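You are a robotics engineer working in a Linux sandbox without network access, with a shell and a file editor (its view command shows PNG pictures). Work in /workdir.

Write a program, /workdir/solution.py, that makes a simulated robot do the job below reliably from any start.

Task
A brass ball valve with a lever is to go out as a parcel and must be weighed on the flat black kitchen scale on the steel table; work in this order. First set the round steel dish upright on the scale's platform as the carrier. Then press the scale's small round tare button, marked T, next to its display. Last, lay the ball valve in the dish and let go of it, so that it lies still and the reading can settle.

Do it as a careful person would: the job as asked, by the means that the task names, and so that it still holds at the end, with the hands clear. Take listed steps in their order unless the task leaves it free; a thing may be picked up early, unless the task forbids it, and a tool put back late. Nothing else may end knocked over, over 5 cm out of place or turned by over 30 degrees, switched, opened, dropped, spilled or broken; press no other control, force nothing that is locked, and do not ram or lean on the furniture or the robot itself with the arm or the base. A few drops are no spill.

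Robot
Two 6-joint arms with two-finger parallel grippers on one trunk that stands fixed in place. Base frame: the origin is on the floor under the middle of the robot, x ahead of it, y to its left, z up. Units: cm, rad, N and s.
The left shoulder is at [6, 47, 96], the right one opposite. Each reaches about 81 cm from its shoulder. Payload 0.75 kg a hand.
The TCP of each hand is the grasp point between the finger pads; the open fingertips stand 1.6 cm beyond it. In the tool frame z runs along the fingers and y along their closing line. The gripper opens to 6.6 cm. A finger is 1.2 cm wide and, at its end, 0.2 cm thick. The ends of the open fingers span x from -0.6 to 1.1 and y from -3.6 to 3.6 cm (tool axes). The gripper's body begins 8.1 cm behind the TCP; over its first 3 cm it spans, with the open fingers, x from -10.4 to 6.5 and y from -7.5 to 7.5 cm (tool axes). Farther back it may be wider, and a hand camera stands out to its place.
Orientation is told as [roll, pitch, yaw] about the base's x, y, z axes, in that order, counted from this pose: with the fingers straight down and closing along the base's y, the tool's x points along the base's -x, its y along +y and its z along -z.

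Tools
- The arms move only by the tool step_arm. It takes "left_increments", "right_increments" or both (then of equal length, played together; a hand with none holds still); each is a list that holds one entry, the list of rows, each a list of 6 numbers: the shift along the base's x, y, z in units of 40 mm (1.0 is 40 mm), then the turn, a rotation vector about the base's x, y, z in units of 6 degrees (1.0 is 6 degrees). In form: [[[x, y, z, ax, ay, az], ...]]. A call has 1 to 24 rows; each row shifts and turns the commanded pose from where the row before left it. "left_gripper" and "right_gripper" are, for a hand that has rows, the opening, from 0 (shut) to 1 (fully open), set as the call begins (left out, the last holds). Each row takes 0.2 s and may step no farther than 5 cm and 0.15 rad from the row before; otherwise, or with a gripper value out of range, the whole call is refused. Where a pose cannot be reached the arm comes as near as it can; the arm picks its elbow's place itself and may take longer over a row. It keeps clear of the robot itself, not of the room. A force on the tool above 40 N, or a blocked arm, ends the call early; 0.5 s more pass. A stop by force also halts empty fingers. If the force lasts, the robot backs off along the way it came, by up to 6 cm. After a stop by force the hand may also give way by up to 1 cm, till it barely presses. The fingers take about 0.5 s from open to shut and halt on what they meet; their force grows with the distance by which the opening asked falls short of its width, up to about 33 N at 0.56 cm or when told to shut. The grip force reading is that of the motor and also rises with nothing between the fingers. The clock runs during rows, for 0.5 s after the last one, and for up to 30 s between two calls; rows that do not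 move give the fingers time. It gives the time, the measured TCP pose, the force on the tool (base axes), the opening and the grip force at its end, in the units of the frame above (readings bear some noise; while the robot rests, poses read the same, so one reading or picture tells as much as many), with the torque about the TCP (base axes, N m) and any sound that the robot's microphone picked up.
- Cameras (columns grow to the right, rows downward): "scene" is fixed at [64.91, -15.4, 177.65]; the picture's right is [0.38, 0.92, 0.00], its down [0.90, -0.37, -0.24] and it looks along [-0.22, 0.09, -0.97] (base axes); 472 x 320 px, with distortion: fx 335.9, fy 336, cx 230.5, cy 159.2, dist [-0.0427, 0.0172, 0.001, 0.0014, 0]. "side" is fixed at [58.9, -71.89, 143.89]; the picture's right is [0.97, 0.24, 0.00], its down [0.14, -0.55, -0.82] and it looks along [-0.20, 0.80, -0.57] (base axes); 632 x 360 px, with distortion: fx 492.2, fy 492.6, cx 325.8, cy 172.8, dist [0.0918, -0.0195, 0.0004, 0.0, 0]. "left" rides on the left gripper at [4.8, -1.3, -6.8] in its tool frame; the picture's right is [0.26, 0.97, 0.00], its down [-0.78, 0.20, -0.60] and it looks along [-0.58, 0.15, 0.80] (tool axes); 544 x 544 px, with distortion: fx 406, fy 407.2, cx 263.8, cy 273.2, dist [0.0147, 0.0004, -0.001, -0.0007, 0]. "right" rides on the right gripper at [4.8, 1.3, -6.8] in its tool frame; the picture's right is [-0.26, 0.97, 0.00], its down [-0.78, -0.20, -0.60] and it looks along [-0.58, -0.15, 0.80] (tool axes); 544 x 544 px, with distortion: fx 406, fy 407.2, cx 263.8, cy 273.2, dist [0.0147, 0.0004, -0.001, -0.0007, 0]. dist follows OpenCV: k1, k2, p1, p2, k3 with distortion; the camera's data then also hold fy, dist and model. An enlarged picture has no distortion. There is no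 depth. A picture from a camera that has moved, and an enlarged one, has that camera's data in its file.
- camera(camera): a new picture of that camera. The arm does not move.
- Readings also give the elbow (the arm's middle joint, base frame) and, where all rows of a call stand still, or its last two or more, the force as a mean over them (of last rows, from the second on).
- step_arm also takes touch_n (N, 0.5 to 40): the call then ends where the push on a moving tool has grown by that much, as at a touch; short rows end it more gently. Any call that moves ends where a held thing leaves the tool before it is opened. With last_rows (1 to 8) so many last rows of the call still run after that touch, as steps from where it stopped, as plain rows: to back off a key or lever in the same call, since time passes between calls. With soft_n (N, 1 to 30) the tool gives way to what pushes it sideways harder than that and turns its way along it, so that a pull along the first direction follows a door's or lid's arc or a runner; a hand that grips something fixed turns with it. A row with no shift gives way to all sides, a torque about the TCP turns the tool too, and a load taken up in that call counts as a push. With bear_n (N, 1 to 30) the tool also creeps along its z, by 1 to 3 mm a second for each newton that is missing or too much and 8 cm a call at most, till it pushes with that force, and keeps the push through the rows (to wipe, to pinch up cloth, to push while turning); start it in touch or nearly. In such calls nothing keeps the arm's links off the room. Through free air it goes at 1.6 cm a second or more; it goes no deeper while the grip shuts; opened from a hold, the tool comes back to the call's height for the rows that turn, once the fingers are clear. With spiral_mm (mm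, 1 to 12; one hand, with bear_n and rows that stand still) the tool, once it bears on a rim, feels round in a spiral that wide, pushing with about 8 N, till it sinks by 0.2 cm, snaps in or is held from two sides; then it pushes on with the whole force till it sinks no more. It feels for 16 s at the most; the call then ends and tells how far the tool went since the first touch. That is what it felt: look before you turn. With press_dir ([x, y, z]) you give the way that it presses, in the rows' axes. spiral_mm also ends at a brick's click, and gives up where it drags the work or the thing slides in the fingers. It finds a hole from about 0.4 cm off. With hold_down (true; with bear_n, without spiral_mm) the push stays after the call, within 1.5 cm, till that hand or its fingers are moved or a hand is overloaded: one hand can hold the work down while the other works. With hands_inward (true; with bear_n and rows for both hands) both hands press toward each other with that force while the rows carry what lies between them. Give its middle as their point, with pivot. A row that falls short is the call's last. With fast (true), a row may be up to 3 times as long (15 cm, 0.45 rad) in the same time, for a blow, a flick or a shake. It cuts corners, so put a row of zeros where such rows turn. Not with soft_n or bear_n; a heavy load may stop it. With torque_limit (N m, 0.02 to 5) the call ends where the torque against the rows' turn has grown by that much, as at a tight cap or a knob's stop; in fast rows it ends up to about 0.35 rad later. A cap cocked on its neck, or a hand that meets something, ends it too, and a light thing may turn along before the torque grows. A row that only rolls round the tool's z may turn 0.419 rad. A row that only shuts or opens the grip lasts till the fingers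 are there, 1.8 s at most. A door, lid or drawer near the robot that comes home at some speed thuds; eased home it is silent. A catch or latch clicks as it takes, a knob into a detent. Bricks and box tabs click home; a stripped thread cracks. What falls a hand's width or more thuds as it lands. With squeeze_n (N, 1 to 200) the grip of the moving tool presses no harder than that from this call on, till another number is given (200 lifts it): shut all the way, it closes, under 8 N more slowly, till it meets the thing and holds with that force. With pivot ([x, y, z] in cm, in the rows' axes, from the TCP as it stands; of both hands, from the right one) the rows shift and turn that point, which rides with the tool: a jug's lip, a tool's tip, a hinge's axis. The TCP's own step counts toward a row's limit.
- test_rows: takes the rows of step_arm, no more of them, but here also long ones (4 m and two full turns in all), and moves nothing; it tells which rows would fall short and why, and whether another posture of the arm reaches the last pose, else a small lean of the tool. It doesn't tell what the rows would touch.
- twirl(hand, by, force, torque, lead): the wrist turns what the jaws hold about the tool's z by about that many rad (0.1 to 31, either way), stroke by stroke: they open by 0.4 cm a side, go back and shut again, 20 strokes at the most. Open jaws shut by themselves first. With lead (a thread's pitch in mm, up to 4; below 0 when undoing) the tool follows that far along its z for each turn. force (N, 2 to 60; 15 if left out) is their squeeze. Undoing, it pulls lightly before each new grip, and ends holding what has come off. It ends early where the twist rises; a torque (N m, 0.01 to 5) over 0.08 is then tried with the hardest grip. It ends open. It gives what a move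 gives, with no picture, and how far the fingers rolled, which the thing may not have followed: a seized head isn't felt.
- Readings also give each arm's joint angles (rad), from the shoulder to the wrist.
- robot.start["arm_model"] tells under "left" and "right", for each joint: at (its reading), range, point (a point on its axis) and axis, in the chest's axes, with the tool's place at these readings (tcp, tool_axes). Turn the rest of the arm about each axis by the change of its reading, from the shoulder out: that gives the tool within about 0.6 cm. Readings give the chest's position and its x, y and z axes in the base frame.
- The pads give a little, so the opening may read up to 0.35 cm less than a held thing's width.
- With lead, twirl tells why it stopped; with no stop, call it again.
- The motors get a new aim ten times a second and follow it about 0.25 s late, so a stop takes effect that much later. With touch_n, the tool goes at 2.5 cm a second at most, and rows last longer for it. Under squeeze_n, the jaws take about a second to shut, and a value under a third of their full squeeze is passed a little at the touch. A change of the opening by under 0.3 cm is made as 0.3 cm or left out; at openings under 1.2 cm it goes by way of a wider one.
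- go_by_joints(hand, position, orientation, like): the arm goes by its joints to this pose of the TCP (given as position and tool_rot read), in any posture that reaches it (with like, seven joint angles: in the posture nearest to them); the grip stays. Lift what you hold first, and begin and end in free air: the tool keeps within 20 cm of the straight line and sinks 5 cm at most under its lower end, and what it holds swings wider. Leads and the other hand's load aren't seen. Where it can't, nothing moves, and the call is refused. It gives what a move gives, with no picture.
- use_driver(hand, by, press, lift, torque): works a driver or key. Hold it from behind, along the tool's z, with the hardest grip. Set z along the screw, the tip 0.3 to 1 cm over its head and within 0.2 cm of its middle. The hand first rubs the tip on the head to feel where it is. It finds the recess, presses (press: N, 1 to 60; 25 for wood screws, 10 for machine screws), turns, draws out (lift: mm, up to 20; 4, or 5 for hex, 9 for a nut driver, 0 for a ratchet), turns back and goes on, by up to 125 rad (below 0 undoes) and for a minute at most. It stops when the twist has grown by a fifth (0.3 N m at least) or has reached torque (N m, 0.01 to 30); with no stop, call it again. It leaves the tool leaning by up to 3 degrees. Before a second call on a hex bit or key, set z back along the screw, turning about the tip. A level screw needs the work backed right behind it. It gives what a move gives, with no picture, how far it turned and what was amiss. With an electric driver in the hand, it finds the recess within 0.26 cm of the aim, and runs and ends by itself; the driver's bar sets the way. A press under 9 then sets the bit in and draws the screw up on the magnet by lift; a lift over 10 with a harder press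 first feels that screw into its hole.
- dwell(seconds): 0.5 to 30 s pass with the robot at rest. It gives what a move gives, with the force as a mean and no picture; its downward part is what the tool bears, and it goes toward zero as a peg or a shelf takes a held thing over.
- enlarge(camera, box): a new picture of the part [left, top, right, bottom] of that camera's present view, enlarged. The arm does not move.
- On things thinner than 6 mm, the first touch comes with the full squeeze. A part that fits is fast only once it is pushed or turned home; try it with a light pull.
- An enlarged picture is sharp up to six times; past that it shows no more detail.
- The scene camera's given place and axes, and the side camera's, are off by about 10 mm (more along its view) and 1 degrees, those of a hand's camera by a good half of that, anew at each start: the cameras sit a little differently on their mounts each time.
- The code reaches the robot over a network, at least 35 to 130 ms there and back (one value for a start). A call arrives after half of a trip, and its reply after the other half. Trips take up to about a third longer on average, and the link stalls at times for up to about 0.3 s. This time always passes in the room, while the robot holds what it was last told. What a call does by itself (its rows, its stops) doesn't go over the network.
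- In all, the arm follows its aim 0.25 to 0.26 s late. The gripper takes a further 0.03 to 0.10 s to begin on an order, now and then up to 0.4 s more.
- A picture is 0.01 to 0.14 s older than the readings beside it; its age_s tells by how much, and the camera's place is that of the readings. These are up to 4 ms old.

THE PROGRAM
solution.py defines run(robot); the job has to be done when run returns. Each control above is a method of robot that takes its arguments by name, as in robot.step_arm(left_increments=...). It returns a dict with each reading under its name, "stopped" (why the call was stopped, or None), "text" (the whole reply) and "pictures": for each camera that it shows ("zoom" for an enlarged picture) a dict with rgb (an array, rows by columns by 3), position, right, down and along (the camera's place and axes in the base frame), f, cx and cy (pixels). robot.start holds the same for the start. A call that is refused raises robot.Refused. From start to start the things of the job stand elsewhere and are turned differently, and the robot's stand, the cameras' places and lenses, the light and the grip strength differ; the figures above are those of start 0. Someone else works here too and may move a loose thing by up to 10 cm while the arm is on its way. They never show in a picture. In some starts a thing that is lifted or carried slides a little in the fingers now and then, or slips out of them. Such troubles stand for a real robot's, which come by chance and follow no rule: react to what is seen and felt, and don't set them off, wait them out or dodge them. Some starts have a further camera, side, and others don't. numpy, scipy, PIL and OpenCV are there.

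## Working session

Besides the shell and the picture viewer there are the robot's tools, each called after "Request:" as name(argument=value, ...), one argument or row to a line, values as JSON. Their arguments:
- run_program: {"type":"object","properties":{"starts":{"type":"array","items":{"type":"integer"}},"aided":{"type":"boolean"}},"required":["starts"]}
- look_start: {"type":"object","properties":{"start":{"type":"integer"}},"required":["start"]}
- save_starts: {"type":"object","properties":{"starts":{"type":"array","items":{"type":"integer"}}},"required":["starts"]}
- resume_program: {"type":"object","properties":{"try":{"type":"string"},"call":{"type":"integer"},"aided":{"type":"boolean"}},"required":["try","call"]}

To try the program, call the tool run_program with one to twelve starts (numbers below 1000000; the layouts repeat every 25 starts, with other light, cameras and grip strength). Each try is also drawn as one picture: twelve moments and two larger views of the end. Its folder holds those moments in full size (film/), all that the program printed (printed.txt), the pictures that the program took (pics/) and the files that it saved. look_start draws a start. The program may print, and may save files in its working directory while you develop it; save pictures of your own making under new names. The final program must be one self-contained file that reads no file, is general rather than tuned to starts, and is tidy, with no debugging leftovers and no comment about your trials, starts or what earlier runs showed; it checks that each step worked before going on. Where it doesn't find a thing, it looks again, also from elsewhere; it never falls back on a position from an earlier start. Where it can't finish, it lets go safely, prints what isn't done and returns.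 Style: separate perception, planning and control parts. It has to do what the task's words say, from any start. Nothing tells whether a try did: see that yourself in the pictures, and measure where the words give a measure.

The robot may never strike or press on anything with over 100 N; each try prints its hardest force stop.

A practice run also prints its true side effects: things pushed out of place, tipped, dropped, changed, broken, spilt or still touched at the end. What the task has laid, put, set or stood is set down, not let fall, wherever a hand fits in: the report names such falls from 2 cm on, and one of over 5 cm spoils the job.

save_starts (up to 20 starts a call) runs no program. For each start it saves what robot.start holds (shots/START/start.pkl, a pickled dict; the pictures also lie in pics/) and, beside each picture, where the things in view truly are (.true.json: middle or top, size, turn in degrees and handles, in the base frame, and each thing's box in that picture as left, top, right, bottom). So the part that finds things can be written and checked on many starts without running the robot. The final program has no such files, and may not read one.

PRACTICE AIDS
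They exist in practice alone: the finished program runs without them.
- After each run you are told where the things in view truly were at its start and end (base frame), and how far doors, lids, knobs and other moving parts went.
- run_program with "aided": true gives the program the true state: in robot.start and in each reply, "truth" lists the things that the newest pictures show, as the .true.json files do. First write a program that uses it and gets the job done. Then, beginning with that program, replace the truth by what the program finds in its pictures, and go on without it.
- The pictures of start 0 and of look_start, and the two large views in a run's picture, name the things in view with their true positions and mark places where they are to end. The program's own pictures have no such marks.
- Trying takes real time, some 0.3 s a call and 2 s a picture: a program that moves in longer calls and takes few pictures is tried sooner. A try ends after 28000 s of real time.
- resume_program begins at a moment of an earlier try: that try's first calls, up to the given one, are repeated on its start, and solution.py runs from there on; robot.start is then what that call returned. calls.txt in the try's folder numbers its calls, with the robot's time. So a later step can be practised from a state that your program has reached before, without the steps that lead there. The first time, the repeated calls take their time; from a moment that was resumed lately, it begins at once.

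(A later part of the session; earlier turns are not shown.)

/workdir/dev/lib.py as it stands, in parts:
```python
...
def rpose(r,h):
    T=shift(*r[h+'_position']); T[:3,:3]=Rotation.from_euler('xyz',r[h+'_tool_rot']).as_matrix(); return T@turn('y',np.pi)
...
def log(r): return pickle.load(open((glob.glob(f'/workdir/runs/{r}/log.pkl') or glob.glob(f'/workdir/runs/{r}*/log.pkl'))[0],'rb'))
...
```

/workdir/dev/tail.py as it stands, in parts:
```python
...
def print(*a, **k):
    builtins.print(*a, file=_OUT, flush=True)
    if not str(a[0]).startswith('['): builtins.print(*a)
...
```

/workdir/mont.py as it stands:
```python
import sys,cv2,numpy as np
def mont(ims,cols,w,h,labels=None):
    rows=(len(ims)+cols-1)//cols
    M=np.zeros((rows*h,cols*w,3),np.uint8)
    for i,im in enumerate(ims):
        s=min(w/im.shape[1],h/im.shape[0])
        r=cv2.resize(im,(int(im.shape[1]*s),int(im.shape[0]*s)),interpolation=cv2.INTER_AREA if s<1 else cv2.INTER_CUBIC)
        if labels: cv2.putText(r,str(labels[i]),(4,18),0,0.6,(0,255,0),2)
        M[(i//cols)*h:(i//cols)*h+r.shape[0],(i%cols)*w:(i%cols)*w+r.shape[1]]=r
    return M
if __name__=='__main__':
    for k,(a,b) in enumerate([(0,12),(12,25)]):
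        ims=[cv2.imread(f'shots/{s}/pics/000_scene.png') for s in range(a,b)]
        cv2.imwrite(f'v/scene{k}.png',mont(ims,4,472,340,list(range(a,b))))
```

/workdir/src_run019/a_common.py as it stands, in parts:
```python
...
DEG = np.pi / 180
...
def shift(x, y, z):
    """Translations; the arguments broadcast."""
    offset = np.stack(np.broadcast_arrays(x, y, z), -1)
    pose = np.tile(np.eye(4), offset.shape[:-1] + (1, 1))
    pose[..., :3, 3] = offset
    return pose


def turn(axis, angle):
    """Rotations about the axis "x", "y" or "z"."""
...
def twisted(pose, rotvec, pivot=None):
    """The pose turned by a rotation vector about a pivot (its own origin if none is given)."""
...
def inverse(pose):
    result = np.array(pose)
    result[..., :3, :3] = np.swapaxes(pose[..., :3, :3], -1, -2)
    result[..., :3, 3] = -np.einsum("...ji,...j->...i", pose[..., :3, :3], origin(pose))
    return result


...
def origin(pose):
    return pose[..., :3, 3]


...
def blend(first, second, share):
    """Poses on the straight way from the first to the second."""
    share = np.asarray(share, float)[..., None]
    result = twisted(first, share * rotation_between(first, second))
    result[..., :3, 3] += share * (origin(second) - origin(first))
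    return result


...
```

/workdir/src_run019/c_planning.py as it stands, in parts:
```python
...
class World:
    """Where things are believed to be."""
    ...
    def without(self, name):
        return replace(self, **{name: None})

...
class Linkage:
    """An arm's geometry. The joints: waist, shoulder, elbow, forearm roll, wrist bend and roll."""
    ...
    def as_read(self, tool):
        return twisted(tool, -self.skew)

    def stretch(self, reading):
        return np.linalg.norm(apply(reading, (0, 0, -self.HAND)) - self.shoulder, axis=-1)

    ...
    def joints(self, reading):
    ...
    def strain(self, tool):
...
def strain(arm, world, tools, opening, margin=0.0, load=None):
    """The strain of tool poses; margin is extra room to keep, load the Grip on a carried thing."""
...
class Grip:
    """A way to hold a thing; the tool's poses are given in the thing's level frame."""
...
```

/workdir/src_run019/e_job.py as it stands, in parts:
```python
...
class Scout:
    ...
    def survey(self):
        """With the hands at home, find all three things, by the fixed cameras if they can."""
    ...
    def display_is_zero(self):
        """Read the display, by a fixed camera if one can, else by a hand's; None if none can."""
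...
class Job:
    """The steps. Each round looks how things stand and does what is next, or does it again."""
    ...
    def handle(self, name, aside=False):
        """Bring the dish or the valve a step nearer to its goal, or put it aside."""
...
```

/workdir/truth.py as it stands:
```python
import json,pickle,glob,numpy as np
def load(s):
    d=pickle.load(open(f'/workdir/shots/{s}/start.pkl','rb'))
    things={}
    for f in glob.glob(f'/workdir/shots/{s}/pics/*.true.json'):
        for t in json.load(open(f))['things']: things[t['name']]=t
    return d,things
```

```bash
cd /workdir; ls runs/021_start236 runs/021_start236/pics | head -150; cat runs/021_start236/printed.txt; cat dev/displays.py; cat dev/x_slip.py; cat dev/lib.py; cat dev/ed.py; cat build.py; cat dev/tail.py
```

```text
runs/021_start236:
calls.txt
film
film.png
pics
printed.txt
solution.py

runs/021_start236/pics:
000_left.json
000_left.png
000_right.json
000_right.png
000_scene.json
000_scene.png
000_side.json
000_side.png
003_scene.json
003_scene.png
004_left.json
004_left.png
006_right.json
006_right.png
008_left.json
008_left.png
012_right.json
012_right.png
015_scene.json
015_scene.png
016_side.json
016_side.png
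017_scene.json
017_scene.png
018_left.json
018_left.png
019_right.json
019_right.png
022_right.json
022_right.png
026_right.json
026_right.png
028_right.json
028_right.png
033_scene.json
033_scene.png
036_right.json
036_right.png
040_right.json
040_right.png
042_right.json
042_right.png
067_scene.json
067_scene.png
069_left.json
069_left.png
075_left.json
075_left.png
077_left.json
077_left.png
091_scene.json
091_scene.png
092_side.json
092_side.png
095_left.json
095_left.png
098_left.json
098_left.png
102_right.json
102_right.png
106_left.json
106_left.png
108_left.json
108_left.png
110_scene.json
110_scene.png
111_side.json
111_side.png
113_right.json
113_right.png
117_left.json
117_left.png
119_left.json
119_left.png
121_scene.json
121_scene.png
123_left.json
123_left.png
125_left.json
125_left.png
128_scene.json
128_scene.png
130_left.json
130_left.png
132_left.json
132_left.png
135_scene.json
135_scene.png
137_left.json
137_left.png
139_left.json
139_left.png
142_scene.json
142_scene.png
144_left.json
144_left.png
146_left.json
146_left.png
148_scene.json
148_scene.png
150_left.json
150_left.png
152_left.json
152_left.png
154_scene.json
154_scene.png
156_left.json
156_left.png
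158_left.json
158_left.png
160_scene.json
160_scene.png
162_left.json
162_left.png
164_left.json
164_left.png
166_scene.json
166_scene.png
168_left.json
168_left.png
170_left.json
170_left.png
172_scene.json
172_scene.png
174_left.json
174_left.png
176_left.json
176_left.png
178_scene.json
178_scene.png
180_left.json
180_left.png
182_left.json
182_left.png
184_scene.json
184_scene.png
186_left.json
186_left.png
188_left.json
188_left.png
190_scene.json
Setback: the dish is not where it was seen
Setback: the left arm was held up: stopped in row 13 (left hand): the held thing left the tool; the commanded pose is now the measured one
Setback: the dish is no longer where it was seen
Setback: the dish is no longer where it was seen
Setback: the dish is no longer where it was seen
Setback: the dish is no longer where it was seen
Setback: the dish is no longer where it was seen
Setback: the dish is no longer where it was seen
Setback: the dish is no longer where it was seen
Setback: the dish is no longer where it was seen
Setback: the dish is no longer where it was seen
Setback: the dish is no longer where it was seen
Setback: the dish is no longer where it was seen
Setback: the dish is no longer where it was seen
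Setback: the dish is no longer where it was seen
Setback: the dish is no longer where it was seen
Not done: setting the dish on the scale, taring the scale, laying the valve in the dish
import sys,glob,os,cv2,numpy as np
rows=[]
for r in sys.argv[1:]:
    z=sorted(glob.glob(f'/workdir/runs/{r}/pics/*zoom*.png'))
    ims=[]
    for p in ([z[0],z[-1]] if z else []):
        im=cv2.imread(p); h,w=im.shape[:2]
        im=cv2.resize(im,(213,144),interpolation=cv2.INTER_AREA)
        cv2.putText(im,r[9:]+' #'+os.path.basename(p)[:3],(2,12),0,.42,(0,255,255),1); ims.append(im)
    rows.append(np.hstack(ims) if ims else np.zeros((144,426,3),np.uint8))
while len(rows)%3: rows.append(0*rows[0])
cv2.imwrite('/workdir/v/p.png',np.vstack([np.hstack(rows[i:i+3]) for i in range(0,len(rows),3)]))

_tv = Body.travel
_done = set()
def _travel(self, arm, goal, load=None, tolerance=np.inf):
    job = _JOB[0]
    if load and load.name not in _done and job.world.over_scale(goal @ inverse(load.hold)):
        _done.add(load.name)
        rng = np.random.default_rng(int(job.robot.start['pictures']['scene']['rgb'].sum()) + len(_done))
        left = rng.uniform(6, 14) if load.name == 'dish' else rng.uniform(5.5, 12)
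        route = plan_route(arm, self.world.without(load.name), arm.pose(), goal, arm.width(), load)
        knots = np.stack([arm.pose(), *route])
        path = blend(knots[:-1, None], knots[1:, None], np.linspace(0, 1, 30)[1:]).reshape(-1, 4, 4)
        k = int(np.argmax(distance(path @ inverse(load.hold), goal @ inverse(load.hold)) < left))
        arm.move([*route[:k // 29], path[k]], 1.6)
        arm.send([arm.aim] * 2, **{arm.hand + '_gripper': (arm.width() + 0.7) / 6.6})
        arm.send([arm.aim] * 4, **{arm.hand + '_gripper': 0.0})
        print('   FORCED SLIP', load.name, '%.1f before goal, w %.2f' % (left, arm.width()), _ts(load.name))
        raise Setback('forced slip')
    return _tv(self, arm, goal, load, tolerance)
Body.travel = _travel
import sys,pickle,time,glob,os
sys.path.insert(0,'/workdir')
from mont import mont
from truth import load
for _f in sorted(glob.glob('/workdir/src/*.py')): exec(compile(open(_f).read(),_f,'exec'))
np.set_printoptions(precision=2,suppress=True,linewidth=200)
def rpose(r,h):
    T=shift(*r[h+'_position']); T[:3,:3]=Rotation.from_euler('xyz',r[h+'_tool_rot']).as_matrix(); return T@turn('y',np.pi)
def draw(view,outline,s,im=None,col=(0,255,0),z=1):
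    if im is None: im=cv2.resize((view.rgb[...,::-1]*(0.6+0.4*view.clear[...,None])).astype(np.uint8),None,fx=z,fy=z,interpolation=cv2.INTER_CUBIC)
    u,_=outline.project(view,view.relative(s.pose,np.r_[s.camera_turn,np.zeros(5)]))
    for p in u: cv2.circle(im,tuple((((p+.5)*z-.5)*16).clip(-1e5,1e5).astype(int).tolist()),12,col,-1,cv2.LINE_AA,4)
    return im
def log(r): return pickle.load(open((glob.glob(f'/workdir/runs/{r}/log.pkl') or glob.glob(f'/workdir/runs/{r}*/log.pkl'))[0],'rb'))
def truth(x,n): 
    for t in x.get('truth',[]): 
        if t['name']==n: return t
_cal={}
def logview(r,i,st,L=None):
    L=L or log(r); d,T=load(st); x=L[i][1]; k,p=list(x['pictures'].items())[0]; v=View(p)
    if k in HANDS:
        if (st,k) not in _cal:
            w=View(d['pictures'][k]); P=rpose(d,k)
            f=finger_outline(d[k+'_gripper_width']).fit(w,P,spreads(.4*DEG,.6,.6),samples=6000,tolerance=.3)
            _cal[st,k]=inverse(f.pose)@twisted(w.pose,f.camera_turn)
        P=rpose(x['state'],k); v.pivot=origin(P); v.pose=P@_cal[st,k]
        for f in finger_corners(x['state'][k+'_gripper_width'],(0,5.5)): v.cover(apply(P,f.reshape(-1,3)))
    for t in x.get('truth',[]): T[t['name']]=t
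    return v,T
def drawvalve(v,f,im=None,z=1,crop=True):
    if im is None: im=cv2.resize((v.rgb[...,::-1]*(0.6+0.4*v.clear[...,None])).astype(np.uint8),None,fx=z,fy=z,interpolation=cv2.INTER_CUBIC)
    M=v.relative(f.pose,np.r_[f.camera_turn,np.zeros(5)])
    for P,t in VALVE_PARTS:
        h=cv2.convexHull((((v.pinhole(apply(M,P))+.5)*z-.5)*16).clip(-1e5,1e5).astype(np.int32)); cv2.polylines(im,[h],True,(0,255,0) if t else (255,128,0),1,cv2.LINE_AA,4)
    if crop:
        u=(v.pinhole(origin(M))*z).astype(int); r=int(7*z*v.focal[0]/M[2,3]); 
        c=im[max(0,u[1]-r):max(0,u[1]+r),max(0,u[0]-r):max(0,u[0]+r)]
        if c.size: im=c
    return im
def rollof(T): return np.arctan2(T[2,1],T[2,2])
def runview(L,n):
    """The view of call n as the program saw it, the world before it, and the truth."""
    x=L[n-1][1]; k,p=list(x['pictures'].items())[0]; v=View(p); cam=x['args']['camera']
    if cam in HANDS:
        P=twisted(rpose(x['state'],cam),x['skew'][cam]); v.pose=P@x['mounts'][cam]; v.pivot=origin(P)
        for f in finger_corners(x['state'][cam+'_gripper_width'],(0,5.5)): v=v.covered(apply(P,f.reshape(-1,3)))
    else: v.pose=x['fixed'][cam]@v.pose; v.pivot=origin(v.pose)
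    T={}
    for _,y in L[:n]:
        for t in y.get('truth',[]): T[t['name']]=t
    return v,World(**x['world']),T,cam
A='/workdir/src/a_common.py'; B='/workdir/src/b_perception.py'; C='/workdir/src/c_planning.py'; D='/workdir/src/d_control.py'; E='/workdir/src/e_job.py'
def sub(path, old, new, count=1):
    s=open(path).read()
    assert s.count(old)>=1, (path, old)
    open(path,'w').write(s.replace(old,new) if count==0 else s.replace(old,new,count))
def between(path, first, last, new):
    s=open(path).read(); i=s.index(first); j=len(s) if last is None else s.index(last,i+1)
    open(path,'w').write(s[:i]+new+s[j:])
import glob,sys
src=''.join(open(f).read() for f in sorted(glob.glob('/workdir/src/*.py')))
if 'final' not in sys.argv: src+=open('/workdir/dev/tail.py').read().replace('_EXTRA_',''.join(open(f).read() for f in sys.argv[1:]))
open('/workdir/solution.py','w').write(src)
compile(src,'solution.py','exec')
print('built',len(src.splitlines()),'lines', 'final' if 'final' in sys.argv else 'dev', sys.argv[1:])


# ---- development tail
import pickle, time, traceback, functools
np.set_printoptions(precision=2, suppress=True, linewidth=200)
_LOG = []
_OUT = open('trace.txt', 'w')
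import builtins
def print(*a, **k):
    builtins.print(*a, file=_OUT, flush=True)
    if not str(a[0]).startswith('['): builtins.print(*a)
_TRUTH = {}
class _Spy:
    def __init__(s, robot):
        s.r = robot; s.start = robot.start; s.Refused = robot.Refused; s.state = robot.start; s.n = 0
        for t in robot.start.get('truth', []): _TRUTH[t['name']] = t
    def __getattr__(s, name):
        f = getattr(s.r, name)
        def call(**k):
            r = f(**k); s.n += 1
            if 'left_position' in r: s.state = r
            for t in r.get('truth', []): _TRUTH[t['name']] = t
            job = _JOB[0] if _JOB else None
            _LOG.append((name, dict(r, args=k, n=s.n, state={a: b for a, b in s.state.items() if a not in ('pictures', 'truth')},
                skew=job and {h: a.skew.copy() for h, a in job.arms.items()}, mounts=job and dict(job.scout.eyes.mounts), fixed=job and dict(job.scout.eyes.fixed), load=job and job.load and vars(job.load[1]), world=job and dict(vars(job.world)), aim=job and {h: a.aim.copy() for h, a in job.arms.items()})))
            if 'out of reach' in r.get('text', ''): print('   !! out of reach at call', s.n)
            if r.get('stopped'): print('[ !! stopped at call', s.n, r['stopped'][:90], 'stretch', ['%.1f' % a.stretch(a.measured()) for a in job.arms.values()])
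            if r.get('heard'): print('   !! heard', s.n, r['heard'])
            return r
        return call
_JOB = []
def _ps(T):
    return 'None' if T is None else '%s yaw %.0f tilt %.0f' % (origin(T), heading(T) / DEG, np.arccos(np.clip(abs(T[2, 2]), 0, 1)) / DEG)
_NAMES = {'valve': 'ball valve', 'dish': 'steel parts dish', 'scale': 'kitchen scale', 'bottle': 'washing-up liquid'}
def _ts(name):
    t = _TRUTH.get(_NAMES.get(name))
    return '' if not t else '| true %s yaw %s tilt %s' % (t.get('centre'), t.get('yaw'), t.get('tilt'))
def _fmt(a):
    if isinstance(a, Arm): return a.hand
    if isinstance(a, Grip): return 'Grip(%s at %s lean %.0f askew %.0f open %.1f)' % (a.name, origin(a.take), np.arccos(-a.take[2, 2]) / DEG, rotation_between(a.hold, a.take)[2] / DEG, a.opening)
    if isinstance(a, Transfer): return 'Transfer(%s %s to %s final %s cost %.1f)' % (a.hand, _fmt(a.grip), _ps(a.place), a.final, a.cost)
    if isinstance(a, Spin): return 'Spin(%s %s -> %s lean %.0f cost %.1f)' % (a.hand, origin(a.path[1] @ inverse(FINGERTIP)), origin(a.path[-1] @ inverse(FINGERTIP)), np.arccos(-a.path[0][2, 2]) / DEG, a.cost)
    if isinstance(a, Sighting): return 'Sighting(%s cam %s score %.2f)' % (_ps(a.pose), a.camera_turn / DEG, a.score)
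    if isinstance(a, np.ndarray) and a.shape == (4, 4): return _ps(a)
    if isinstance(a, (list, tuple)) or isinstance(a, np.ndarray) and a.ndim == 3: return '%d..' % len(a) + _fmt(a[-1])
    if isinstance(a, View): return 'view'
    if isinstance(a, float): return '%.2f' % a
    return str(a)[:90]
def _trace(cls, name, before=False, extra=None):
    f = getattr(cls, name, None)
    if f is None: return
    @functools.wraps(f)
    def g(self, *a, **k):
        spy = _JOB[0].robot
        if before: print('[%d %.0fs] > %s(%s)' % (spy.n, spy.state['clock'], name, ', '.join(map(_fmt, a))))
        t = time.process_time()
        try: r = f(self, *a, **k)
        except Setback:
            if not before: print('[%d %.0fs]   %s(%s) RAISED %s' % (spy.n, spy.state['clock'], name, ', '.join(map(_fmt, a)), _ts(a[0]) if a and isinstance(a[0], str) else ''))
            raise
        if not before: print('[%d %.0fs]   %s(%s) -> %s (%.1fs) %s' % (spy.n, spy.state['clock'], name, ', '.join(map(_fmt, a)), _fmt(r), time.process_time() - t, extra(self, a, r) if extra else ''))
        return r
    setattr(cls, name, g)
for _n in ('survey', 'calibrate', 'search', 'inspect'): _trace(Scout, _n, True)
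for _n in ('take', 'put', 'tare', 'spin', 'set_down'): _trace(Job, _n, True)
_trace(Scout, 'sight', extra=lambda s, a, r: _ts(a[0]))
_trace(Scout, 'note_bottle', extra=lambda s, a, r: _ps(s.world.bottle) + _ts('bottle') + ' skew ' + str({h: x.skew / DEG for h, x in s.arms.items()}))
_ph = plan_handling
def plan_handling(arms, world, name, *a):
    t = time.process_time(); spy = _JOB[0].robot
    try: r = _ph(arms, world, name, *a)
    except Setback:
        print('[%d %.0fs]   plan_handling(%s) RAISED' % (spy.n, spy.state['clock'], name)); raise
    print('[%d %.0fs]   plan_handling(%s %s) -> %s (%.1fs)' % (spy.n, spy.state['clock'], name, a, _fmt(r), time.process_time() - t))
    return r
_trace(Scout, 'display_is_zero')
_trace(Scout, 'follow', extra=lambda s, a, r: _ps(getattr(s.world, a[0])) + _ts(a[0]))
_trace(Arm, 'move', extra=lambda s, a, r: '%s err %s F %s w %.2f' % (s.hand, origin(s.pose()) - origin(a[0][-1]), s.state[s.hand + '_contact_force'], s.width()) + (_ts(_JOB[0].load[1].name) if _JOB[0].load else ''))
_trace(Arm, 'feel_down', extra=lambda s, a, r: '%s F %s w %.2f' % (_ps(s.pose()), s.state[s.hand + '_contact_force'], s.width()))
_so = Arm.set_opening
def _set_opening(s, o):
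    n = s.robot.n; _so(s, o)
    if s.robot.n > n: print('[%d]   opening %s %.1f w %.2f %s' % (s.robot.n, s.hand, o, s.width(), _ts(_JOB[0].load[1].name) if _JOB[0].load else ''))
Arm.set_opening = _set_opening
_EXTRA_
def run(robot):
    spy = _Spy(robot)
    try:
        job = Job(spy); _JOB.append(job); job.run()
    except Exception:
        print(traceback.format_exc())
    finally:
        print('calls', spy.n, 'clock', spy.state['clock'], 'stops', sum(bool(x.get('stopped')) for _, x in _LOG))
        _OUT.close(); pickle.dump(_LOG, open('log.pkl', 'wb'))
```

```bash
cd /workdir; python dev/displays.py $(cd runs; ls -d 021_*)
```

```text
(no output)
```

View /workdir/v/p.png

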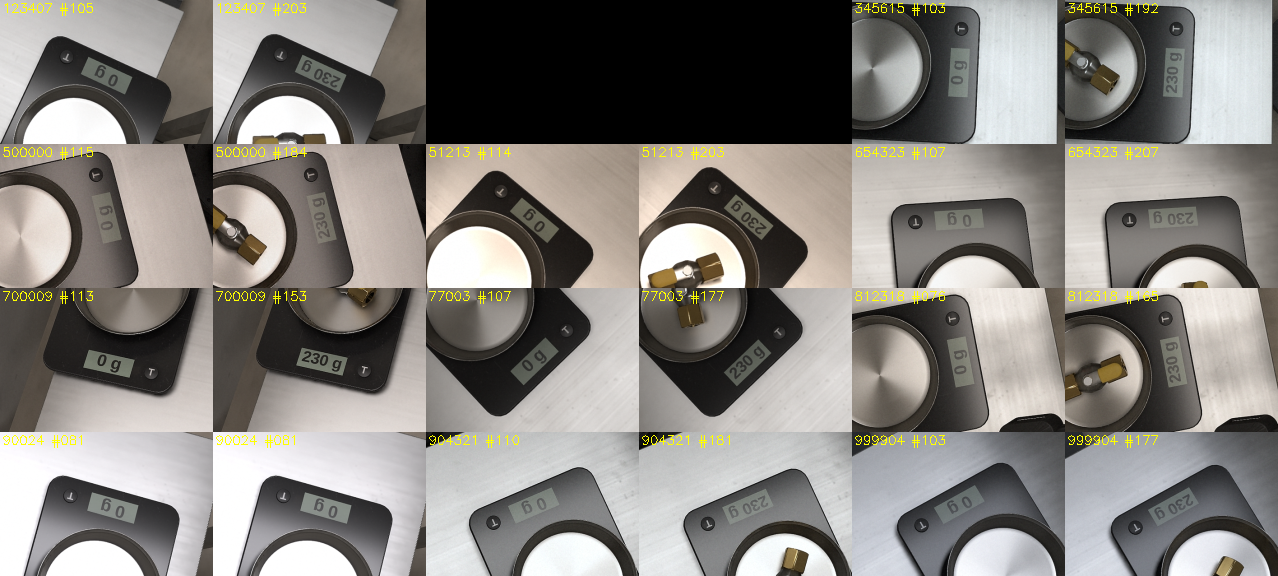

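```bash
cd /workdir; python -c "
import cv2,numpy as np
P='runs/021_start236/pics/'
a=[cv2.imread(P+n+'.png') for n in ('091_scene','092_side','095_left','123_left','125_left','121_scene')]
a=[cv2.resize(i,(int(i.shape[1]*400/i.shape[0]),400)) for i in a]
r1=np.hstack([a[0],a[1]]); r2=np.hstack([a[2],a[3],a[4]])
w=max(r1.shape[1],r2.shape[1])
r1=np.pad(r1,((0,0),(0,w-r1.shape[1]),(0,0))); r2=np.pad(r2,((0,0),(0,w-r2.shape[1]),(0,0)))
cv2.imwrite('v/q.png',np.vstack([r1,r2]))
"; sed -n 80,100p runs/021_start236/calls.txt | cut -c1-220
```

```text
80 163.2 s step_arm
81 163.3 s camera
82 167.4 s step_arm
83 171.6 s step_arm
84 171.7 s camera
85 174.3 s step_arm
86 174.4 s camera
87 178.4 s step_arm
88 178.5 s camera
89 179.5 s camera
90 183.4 s step_arm
91 183.4 s camera
92 186.9 s step_arm
93 191.0 s step_arm
94 191.0 s camera
95 194.2 s step_arm
96 194.2 s camera
97 197.9 s step_arm
98 198.0 s camera
99 202.6 s step_arm
100 202.6 s camera
```

View /workdir/v/q.png

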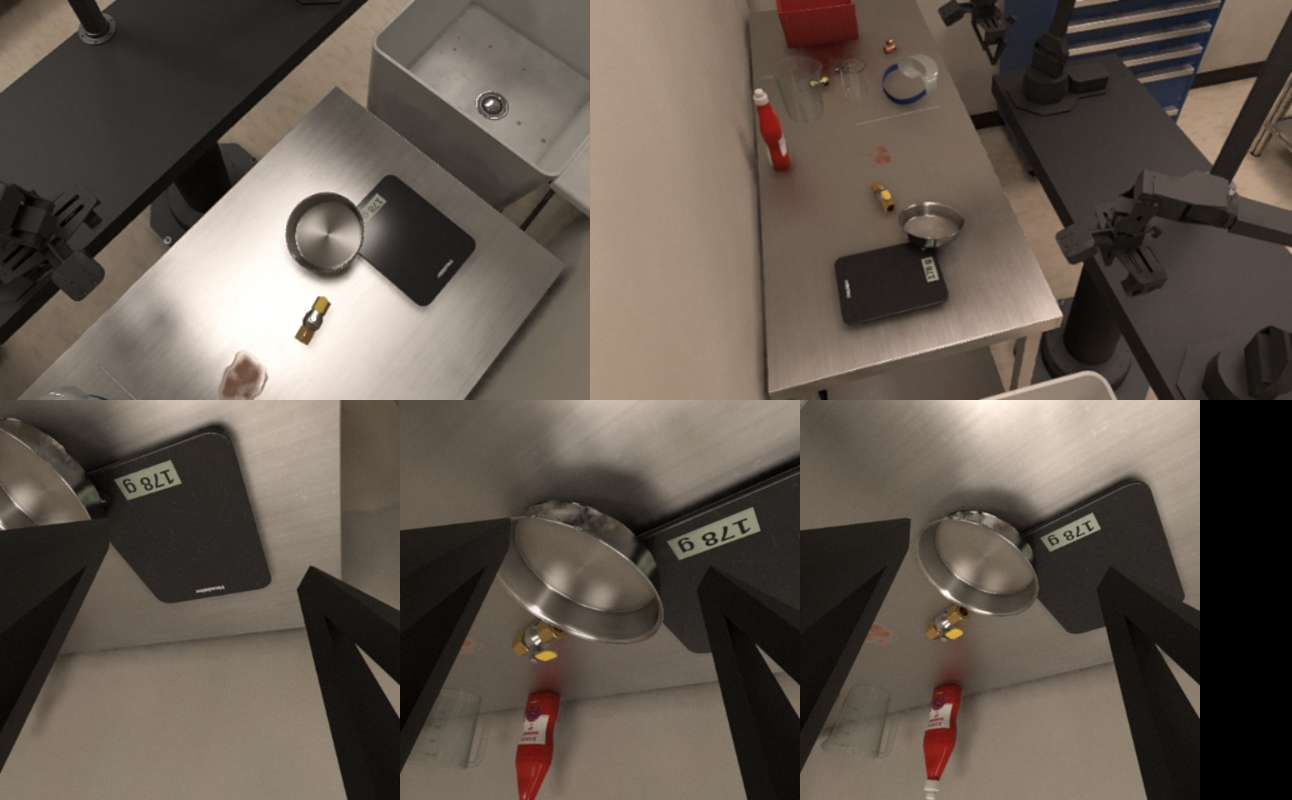

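```bash
cd /workdir; cat runs/020_start233/printed.txt; ls runs/020_start233/pics/*.png | xargs -n1 basename | tr '\n' ' '; echo; grep -n -v step_arm runs/020_start233/calls.txt | tr '\n' ';' | cut -c1-1500; echo; cat runs/022_start233/solution.py | tail -20; cat runs/021_start236/calls.txt | head -5
```

```text
Done: the valve lies in the dish on the tared scale.
000_left.png 000_right.png 000_scene.png 000_side.png 004_scene.png 005_left.png 007_right.png 009_left.png 013_right.png 016_scene.png 017_side.png 018_scene.png 019_left.png 020_right.png 023_right.png 029_right.png 032_right.png 042_right.png 066_scene.png 068_left.png 072_left.png 084_zoom.png 085_scene.png 087_right.png 090_right.png 092_right.png 098_right.png 119_scene.png 121_zoom.png 
3:3 5.1 s camera;4:4 14.0 s camera;5:5 14.5 s camera;7:7 18.6 s camera;10:10 26.1 s camera;12:12 30.5 s camera;13:13 31.0 s camera;14:14 31.5 s camera;15:15 35.4 s camera;16:16 35.5 s camera;18:18 44.3 s camera;22:22 59.5 s camera;24:24 62.0 s camera;31:31 85.7 s camera;49:49 114.3 s camera;51:51 118.4 s camera;54:54 122.6 s camera;64:64 137.8 s enlarge;65:65 138.3 s camera;67:67 144.9 s camera;69:69 148.2 s camera;71:71 150.4 s camera;76:76 161.0 s camera;95:95 186.3 s camera;96:96 189.6 s dwell;97:97 189.7 s enlarge;

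import numpy as np, cv2
def run(robot):
    ims=[]
    r=robot.camera(camera='scene'); p=r['pictures']['scene']
    R=np.array([p[k] for k in ('right','down','along')]); q=R@(np.array((46,8,87))-p['position']); u=np.array([p['cx'],p['cy']])+p['f']*q[:2]/q[2]
    box=[int(u[0]-60),int(u[1]-42),int(u[0]+60),int(u[1]+42)]
    for k in range(8):
        r=robot.enlarge(camera='scene',box=box); ims.append(cv2.resize(r['pictures']['zoom']['rgb'][...,::-1],(315,213)))
        if k in (0,3,7): print(r.get('clock'),[(t['name'],t.get('centre'),t.get('yaw'),t.get('tilt')) for t in r.get('truth',[]) if 'valve' in t['name'] or 'dish' in t['name']])
        robot.dwell(seconds=0.5 if k<4 else 3.0)
    cv2.imwrite('watch.png',np.vstack([np.hstack(ims[:4]),np.hstack(ims[4:])]))
1 3.0 s step_arm
2 4.8 s step_arm
3 4.8 s camera
4 10.6 s camera
5 11.1 s camera
```

```bash
cd /workdir; cat > dev/x_neg.py <<'EOF'

_jr = Job.run
def _run(self):
    _jr(self)
    for name in ('valve', 'dish'):
        try:
            self.handle(name, aside=True); self.scout.survey(); self.robot.dwell(seconds=2.0)
            print('zero after removing', name, self.scout.display_is_zero())
        except Setback as e: print('extra', e)
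Job.run = _run
EOF
python build.py dev/x_neg.py; python - <<'EOF'
import cv2,numpy as np
P='/workdir/runs/020_start233/pics/'
a=[cv2.imread(P+n+'.png') for n in ('068_left','072_left','084_zoom','121_zoom')]
a=[cv2.resize(i,(int(i.shape[1]*330/i.shape[0]),330)) for i in a]
cv2.imwrite('/workdir/v/q.png',np.hstack(a))
EOF
```

```text
built 1835 lines dev ['dev/x_neg.py']
```

Request:
run_program(
  starts=[233],
  aided=true,
)

```text
start 233: the program ran to its end; ended at 464 s after 251 calls; force stops 0; side effects: none; picture: runs/023_start233/film.png
truly, at the start (base frame, cm): steel parts dish middle [37.5, -25.8, 87.1], turned 98.0 degrees; kitchen scale pan top [50.1, 8.0, 86.8], turned -90.0 degrees; kitchen scale tare button middle [39.7, 2.5, 86.9], slid to -0.0 (shut 0.0, open 0.2); ball valve middle [65.7, -12.1, 87.2], turned 27.0 degrees; kitchen scale middle [48.3, 8.0, 85.9], turned -90.0 degrees; stirring rod middle [50.0, -46.5, 85.3], turned 4.0 degrees; washing-up liquid middle [68.3, -36.0, 96.2], turned -90.0 degrees; safety goggles middle [44.0, -58.0, 88.7], turned -70.0 degrees; ball valve lever middle [67.0, -11.4, 89.8], turned to 0.0 degrees (shut 90.0, open 0.0); lab beaker middle [59.8, -60.0, 89.7], turned 0.0 degrees
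truly, at the end (base frame, cm): steel parts dish middle [48.4, -10.5, 87.1], turned 128.0 degrees; kitchen scale pan top [50.1, 8.0, 86.8], turned -90.0 degrees; kitchen scale tare button middle [39.7, 2.5, 86.9], slid to -0.0 (shut 0.0, open 0.2); ball valve middle [34.7, -5.5, 87.2], turned -31.0 degrees; ball valve lever middle [36.0, -6.2, 89.8], turned to 0.0 degrees (shut 90.0, open 0.0); stirring rod middle [50.0, -46.5, 85.3], turned 4.0 degrees; safety goggles middle [44.0, -58.0, 88.7], turned -70.0 degrees; kitchen scale middle [48.3, 8.0, 85.9], turned -90.0 degrees; washing-up liquid middle [68.3, -36.0, 96.2], turned -90.0 degrees
truly, parts that move: kitchen scale tare button slides from 0 (shut) to 2 (open) mm: -0 at the start, -0 to 2 on the way, -0 at the end; ball valve lever turns from 90 (shut) to 0 (open) degrees: 0 at the start, 0 to 0 on the way, 0 at the end
Setback: the dish is not where it was seen
Setback: no free way for the hand
Setback: no free way for the hand
Setback: no free way for the hand
   !! heard 156 click
Done: the valve lies in the dish on the tared scale.
zero after removing valve True
zero after removing dish False
calls 251 clock 463.4 stops 0
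```

```bash
cd /workdir; python - <<'EOF'
import cv2,numpy as np,glob
z=sorted(glob.glob('/workdir/runs/023_start233/pics/*zoom*.png')); print(z)
a=[cv2.resize(cv2.imread(n),(315,213)) for n in z]
P='/workdir/runs/020_start233/pics/'
b=[cv2.resize(cv2.imread(P+n+'.png'),(315,315 if 'left' in n else 213)) for n in ('068_left','072_left','084_zoom','121_zoom')]
b=[np.pad(i,((0,315-i.shape[0]),(0,0),(0,0))) for i in b]
cv2.imwrite('/workdir/v/q.png',np.vstack([np.hstack(a[:4]),np.hstack(b)]))
EOF
cat dev/tr.sh; grep -n -E "Setback|plan_handling|> take|> put|follow|set_down" runs/023_start233/trace.txt | cut -c1-260 | head -50
```

```text
['/workdir/runs/023_start233/pics/194_zoom.png', '/workdir/runs/023_start233/pics/230_zoom.png', '/workdir/runs/023_start233/pics/260_zoom.png', '/workdir/runs/023_start233/pics/289_zoom.png']
#!/bin/bash
# tr.sh RUN FROM TO [grep -v pattern]
awk -v a=$2 -v b=$3 '{ if (match($0,/^\[[0-9]+ /) || match($0,/^\[[0-9]+\]/)) n=substr($0,2,RLENGTH-2)+0; if (n>=a && n<=b) print }' /workdir/runs/$1/trace.txt | grep -v "${4:-zzzz}" | sed 's/  */ /g; s/, view, /,/; s/Sighting//; s/cam \[0. 0. 0.\] //; s/ tilt 0//g; s/ [0-9]*s\]/]/; s/([0-9.]*s) //' | cut -c1-${W:-210}
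18:[16 29s]   plan_handling(dish (False,)) -> Transfer(right Grip(dish at [ 5.87 -3.75  3.19] lean 31 askew -0 open 4.2) to [49.86  8.02 86.74] yaw -60 tilt 0 final True cost 3.1) (2.5s)
22:[18 38s]   plan_handling(dish (False, 'right')) -> Transfer(right Grip(dish at [ 5.87 -3.75  3.19] lean 31 askew -0 open 4.2) to [49.86  8.02 86.74] yaw -60 tilt 0 final True cost 3.1) (2.9s)
23:[18 38s] > take(right, Grip(dish at [ 5.87 -3.75  3.19] lean 31 askew -0 open 4.2))
26:[22 52s]   follow(dish, right) -> [1.2  0.59 0.  ] yaw 0 tilt 0 (0.3s) [ 38.58 -25.27  85.37] yaw 0 tilt 0| true [38.9, -25.2, 87.1] yaw 98.0 tilt 0
28:[24 54s]   follow(dish, right) RAISED | true [42.8, -23.5, 87.1] yaw 100.0 tilt 0
29:Setback: the dish is not where it was seen
36:[28 63s]   plan_handling(dish (False,)) -> Transfer(right Grip(dish at [ 5.87 -3.75  3.19] lean 31 askew -0 open 4.2) to [49.86  8.01 86.73] yaw -60 tilt 0 final True cost 3.1) (3.4s)
40:[30 70s]   plan_handling(dish (False, 'right')) -> Transfer(right Grip(dish at [ 5.87 -3.75  3.19] lean 31 askew -0 open 4.2) to [49.86  8.01 86.73] yaw -60 tilt 0 final True cost 3.1) (3.2s)
41:[30 70s] > take(right, Grip(dish at [ 5.87 -3.75  3.19] lean 31 askew -0 open 4.2))
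44:[34 84s]   follow(dish, right) -> [0.18 0.07 0.  ] yaw 0 tilt 0 (0.3s) [ 42.85 -23.48  85.35] yaw 0 tilt 0| true [42.8, -23.5, 87.1] yaw 100.0 tilt 0
46:[36 86s]   follow(dish, right) -> [ 0.03 -0.08  0.  ] yaw 0 tilt 0 (0.3s) [ 42.88 -23.57  85.34] yaw 0 tilt 0| true [42.8, -23.5, 87.1] yaw 100.0 tilt 0
50:[39 92s] > put(right, Grip(dish at [ 5.87 -3.75  3.19] lean 31 askew -0 open 4.2), [49.86  8.01 86.73] yaw -60 tilt 0, True)
51:Setback: no free way for the hand
52:[39 92s] > set_down(right, Grip(dish at [ 5.87 -3.75  3.19] lean 31 askew -0 open 4.2), [ 48.74 -27.31  89.04] yaw 50 tilt 33)
62:[57 118s]   plan_handling(dish (False,)) -> Transfer(right Grip(dish at [ 5.87 -3.75  3.19] lean 31 askew -0 open 4.2) to [49.85  8.01 86.73] yaw -60 tilt 0 final True cost 3.1) (2.2s)
66:[59 124s]   plan_handling(dish (False, 'right')) -> Transfer(right Grip(dish at [ 5.87 -3.75  3.19] lean 31 askew -0 open 4.2) to [49.85  8.01 86.73] yaw -60 tilt 0 final True cost 3.1) (3.1s)
67:[59 124s] > take(right, Grip(dish at [ 5.87 -3.75  3.19] lean 31 askew -0 open 4.2))
70:[63 138s]   follow(dish, right) -> [0.21 0.09 0.  ] yaw 0 tilt 0 (0.4s) [ 43.12 -23.17  85.32] yaw 0 tilt 0| true [43.1, -23.2, 87.1] yaw 97.0 tilt 0
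72:[65 140s]   follow(dish, right) -> [ 0.03 -0.05  0.  ] yaw 0 tilt 0 (0.2s) [ 43.16 -23.21  85.36] yaw 0 tilt 0| true [43.1, -23.2, 87.1] yaw 97.0 tilt 0
76:[68 146s] > put(right, Grip(dish at [ 5.87 -3.75  3.19] lean 31 askew -0 open 4.2), [49.85  8.01 86.73] yaw -60 tilt 0, True)
77:Setback: no free way for the hand
78:[68 146s] > set_down(right, Grip(dish at [ 5.87 -3.75  3.19] lean 31 askew -0 open 4.2), [ 49.03 -26.94  89.05] yaw 50 tilt 33)
88:[86 171s]   plan_handling(dish (False,)) -> Transfer(right Grip(dish at [ 5.87 -3.75  3.19] lean 31 askew -0 open 4.2) to [49.86  8.02 86.72] yaw -60 tilt 0 final True cost 3.1) (3.5s)
92:[88 178s]   plan_handling(dish (False, 'right')) -> Transfer(right Grip(dish at [ 5.87 -3.75  3.19] lean 31 askew -0 open 4.2) to [49.86  8.02 86.72] yaw -60 tilt 0 final True cost 3.1) (2.4s)
93:[88 178s] > take(right, Grip(dish at [ 5.87 -3.75  3.19] lean 31 askew -0 open 4.2))
96:[92 191s]   follow(dish, right) -> [0.14 0.04 0.  ] yaw 0 tilt 0 (0.3s) [ 43.51 -22.65  85.28] yaw -0 tilt 0| true [43.5, -22.6, 87.1] yaw 91.0 tilt 0
98:[94 194s]   follow(dish, right) -> [ 0.03 -0.07  0.  ] yaw 0 tilt 0 (0.3s) [ 43.55 -22.72  85.35] yaw -0 tilt 0| true [43.5, -22.6, 87.1] yaw 91.0 tilt 0
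102:[97 200s] > put(right, Grip(dish at [ 5.87 -3.75  3.19] lean 31 askew -0 open 4.2), [49.86  8.02 86.72] yaw -60 tilt 0, True)
103:Setback: no free way for the hand
104:[97 200s] > set_down(right, Grip(dish at [ 5.87 -3.75  3.19] lean 31 askew -0 open 4.2), [ 49.4  -26.48  89.04] yaw 50 tilt 33)
114:[115 225s]   plan_handling(dish (False,)) -> Transfer(right Grip(dish at [-6.18 -3.21  3.19] lean 31 askew 0 open 4.2) to [49.85  8.02 86.72] yaw 60 tilt 0 final True cost 3.1) (3.3s)
118:[117 232s]   plan_handling(dish (False, 'right')) -> Transfer(right Grip(dish at [-6.18 -3.21  3.19] lean 31 askew 0 open 4.2) to [49.85  8.02 86.72] yaw 60 tilt 0 final True cost 3.1) (2.7s)
119:[117 232s] > take(right, Grip(dish at [-6.18 -3.21  3.19] lean 31 askew 0 open 4.2))
122:[120 241s]   follow(dish, right) -> [ 0.04 -0.21  0.  ] yaw 0 tilt 0 (0.3s) [ 43.71 -22.45  84.97] yaw -1 tilt 0| true [43.8, -22.2, 87.1] yaw 86.0 tilt 0
124:[122 244s]   follow(dish, right) -> [ 0.04 -0.03  0.  ] yaw 0 tilt 0 (0.2s) [ 43.75 -22.48  85.03] yaw -1 tilt 0| true [43.8, -22.2, 87.1] yaw 86.0 tilt 0
128:[125 250s] > put(right, Grip(dish at [-6.18 -3.21  3.19] lean 31 askew 0 open 4.2), [49.85  8.02 86.72] yaw 60 tilt 0, True)
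130:[128 256s]   follow(scale, right, 2..[49.81  8.01 89.97] yaw 60 tilt 0) -> [ 0.42 -0.21  0.  ] yaw 0 tilt 0 (0.3s) [48.47  7.78 86.78] yaw 1 tilt 0| true [48.3, 8.0, 85.9] yaw -90.0 tilt 0
131:[128 256s] > set_down(right, Grip(dish at [-6.18 -3.21  3.19] lean 31 askew 0 open 4.2), [49.96  0.87 90.41] yaw -10 tilt 33)
146:[151 293s]   follow(scale, left, 2..[50.23  8.29 86.79] yaw 60 tilt 0) -> [-0.04  0.27  0.  ] yaw 0 tilt 0 (0.4s) [47.94  8.25 86.72] yaw 2 tilt 0| true [48.3, 8.0, 85.9] yaw -90.0 tilt 0
159:[163 309s]   plan_handling(valve (False,)) -> Transfer(right Grip(valve at [-3.17  0.    0.61] lean 42 askew 0 open 6.6) to [50.8   8.97 89.78] yaw 50 tilt 0 final True cost 0.9) (1.2s)
163:[165 316s]   plan_handling(valve (False, 'right')) -> Transfer(right Grip(valve at [-3.17  0.    0.61] lean 42 askew 0 open 6.6) to [50.8   8.97 89.78] yaw 50 tilt 0 final True cost 0.9) (1.3s)
164:[165 316s] > take(right, Grip(valve at [-3.17  0.    0.61] lean 42 askew 0 open 6.6))
166:[167 319s]   follow(valve, right) -> [-0.07 -0.26  0.  ] yaw 0 tilt 0 (0.2s) [ 65.57 -12.39  86.63] yaw 28 tilt 0| true [65.7, -12.1, 87.2] yaw 27.0 tilt 0
168:[169 321s]   follow(valve, right) -> [ 0.03 -0.03  0.  ] yaw 0 tilt 0 (0.2s) [ 65.6  -12.42  86.54] yaw 27 tilt 0| true [65.7, -12.1, 87.2] yaw 27.0 tilt 0
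172:[172 327s] > put(right, Grip(valve at [-3.17  0.    0.61] lean 42 askew 0 open 6.6), [50.8   8.97 89.78] yaw 50 tilt 0, True)
174:[174 332s]   follow(dish, right, 2..[50.92  8.91 94.64] yaw 50 tilt 0) -> [ 0.4  -0.44  0.  ] yaw 0 tilt 0 (0.4s) [50.63  7.85 86.75] yaw 60 tilt 0| true [50.6, 8.1, 88.9] yaw 143.0 tilt 0
175:[174 332s] > set_down(right, Grip(valve at [-3.17  0.    0.61] lean 42 askew 0 open 6.6), [49.17  6.11 90.4 ] yaw -130 tilt 42)
188:[196 361s]   plan_handling(valve (True,)) -> Transfer(right Grip(valve at [-3.17  0.    0.61] lean 42 askew 0 open 6.6) to [34.56 -5.62 86.69] yaw -30 tilt 0 final False cost 5.4) (1.0s)
192:[198 367s]   plan_handling(valve (True, 'right')) -> Transfer(right Grip(valve at [-3.17  0.    0.61] lean 42 askew 0 open 5.0) to [34.56 -5.62 86.69] yaw -30 tilt 0 final False cost 5.6) (1.0s)
193:[198 367s] > take(right, Grip(valve at [-3.17  0.    0.61] lean 42 askew 0 open 5.0))
```

View /workdir/v/q.png

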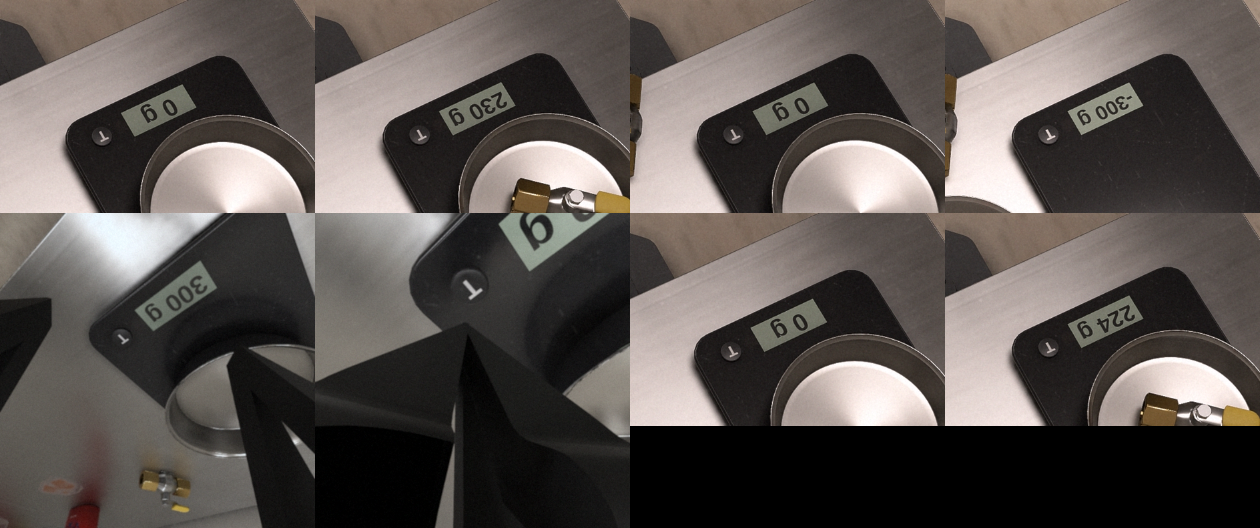

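```bash
cd /workdir; cat dev/t_route.py; cat > dev/t_r233.py <<'EOF'
exec(open('/workdir/dev/lib.py').read())
L=log('023_start233'); x=L[38][1]
w=World(**x['world'])
arms={h:Linkage((6.01,47.01*s,96)) for h,s in (('left',1),('right',-1))}
for h in arms: arms[h].skew=x['skew'][h]
arm=arms['right']; grip=Grip(**x['load'])
start=twisted(rpose(x['state'],'right'),arm.skew)
place=shift(49.86,8.01,86.73)@turn('z',-60*DEG)
goal=shift(0,0,3.2)@place@grip.hold
o=w.without('dish')
P=blend(start,goal,np.linspace(0,1,13))
print(strain(arm,o,P,0.3,0,grip)); print(arm.strain(P)); print(arm.joints(arm.as_read(P))); print(arm.stretch(arm.as_read(P)))
print(origin(P@inverse(grip.hold)))
EOF
python dev/t_r233.py
```

```text
import os; os.environ['OMP_NUM_THREADS']=os.environ['OPENBLAS_NUM_THREADS']='1'
src=open('/workdir/dev/t_plan.py').read().split("if __name__")[0]; exec(src)
from multiprocessing import Pool
def case(k):
    rng=np.random.default_rng(k); s=k%25; d,T=load(s); w=true_world(T); A=arms(); out=[]
    if k>=25:
        name='dish' if k%2 else 'valve'
        for _ in range(200):
            a=rng.uniform(0,2*np.pi); r=rng.uniform(5,10)
            p=shift(r*np.cos(a),r*np.sin(a),0)@getattr(w,name)@turn('z',rng.uniform(-.4,.4))
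            balls,rad=thing_balls(name); room=(replace(w.without(name),table=-np.inf).gap(apply(p,balls))-rad).min()
            if room>.5 and min(distance(p,shift(*x.shoulder)) for x in A.values())<77 and p[0,3]>36: break
        setattr(w,name,p); w.prove_top()
    for name in ('dish','valve'):
        for _ in range(6):
            t=plan_handling(A,w,name)
            if not t: out.append((name,'NOPLAN',0,0,0)); return k,out
            if isinstance(t,Spin):
                import io,contextlib
                with contextlib.redirect_stdout(io.StringIO()): w.valve=spun(w,t)
                continue
            g=t.grip; a=A[t.hand]; o=w.without(name); op=0.3 if name=='dish' else 2.6
            st=shift(0,0,carrying_lift(name,False))@w.frame(name)@g.lift; go=shift(0,0,carrying_lift(name,t.final))@t.place@g.hold
            try:
                kn=np.stack([st,*plan_route(a,o,st,go,op,g)]); P=blend(kn[:-1,None],kn[1:,None],np.linspace(0,1,25)).reshape(-1,4,4)
                th=P@inverse(g.hold); balls,rad=thing_balls(name)
                out.append((name,'ok',th[:,2,3].max()-85-1.75*(name=='valve'),a.strain(P).max(),(o.gap(apply(th,balls))-rad).min(),t.final,strain(a,o,go,op)))
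            except Setback: out.append((name,'NOROUTE',0,0,0))
            setattr(w,name,w.carried_to(name,t.place))
            if t.final: break
    return k,out
if __name__=='__main__':
    R=[]
    with Pool(2) as P:
        for k,out in P.imap(case,range(int(sys.argv[1]),int(sys.argv[2]))):
            for o in out:
                if o[1]!='ok' or o[3]>9 or o[4]<1.2: print(k,k%25,o[0],o[1],np.array(o[2:],float))
                else: R.append(o)
    for n in ('dish','valve'):
        for f in (False,True):
            v=np.array([o[2:5] for o in R if o[0]==n and o[5]==f])
            print(n,'final' if f else 'relay',len(v),'height med/max',np.median(v[:,0]).round(1),v[:,0].max().round(1),'strain med/max',np.median(v[:,1]).round(1),v[:,1].max().round(1),'gap med/min',np.median(v[:,2]).round(1),v[:,2].min().round(1))
[ 0.2   0.21  0.36  0.89  2.68  9.43 42.62 57.94 13.1   3.44  1.18  0.58  1.67]
[ 0.06  0.13  0.32  0.86  2.67  9.41 38.25 54.47 11.13  2.33  0.55  0.23  1.47]
[[ 0.21  0.99  1.42  0.62  1.12  2.09]
 [ 0.26  1.    1.43  0.63  1.04  2.21]
 [ 0.32  1.01  1.44  0.62  0.96  2.34]
 [ 0.38  1.01  1.43  0.6   0.89  2.48]
 [ 0.45  1.    1.42  0.55  0.82  2.64]
 [ 0.51  0.98  1.39  0.49  0.76  2.81]
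 [ 0.57  0.96  1.35  0.4   0.71  3.01]
 [ 0.63  0.93  1.3   0.29  0.69 -3.06]
 [ 0.69  0.9   1.23  0.17  0.68 -2.84]
 [ 0.75  0.85  1.15  0.05  0.7  -2.62]
 [ 0.8   0.79  1.04 -0.06  0.75 -2.41]
 [ 0.85  0.72  0.91 -0.16  0.82 -2.24]
 [ 0.89  0.63  0.74 -0.24  0.92 -2.09]]
[45.96 45.69 45.59 45.68 45.98 46.49 47.24 48.21 49.42 50.86 52.52 54.38 56.44]
[[ 42.95 -23.76  88.3 ]
 [ 43.36 -20.88  88.43]
 [ 43.81 -18.03  88.57]
 [ 44.29 -15.22  88.71]
 [ 44.82 -12.45  88.84]
 [ 45.38  -9.72  88.98]
 [ 45.96  -7.04  89.11]
 [ 46.58  -4.4   89.25]
 [ 47.21  -1.82  89.39]
 [ 47.86   0.72  89.52]
 [ 48.52   3.2   89.66]
 [ 49.19   5.63  89.79]
 [ 49.86   8.01  89.93]]
```

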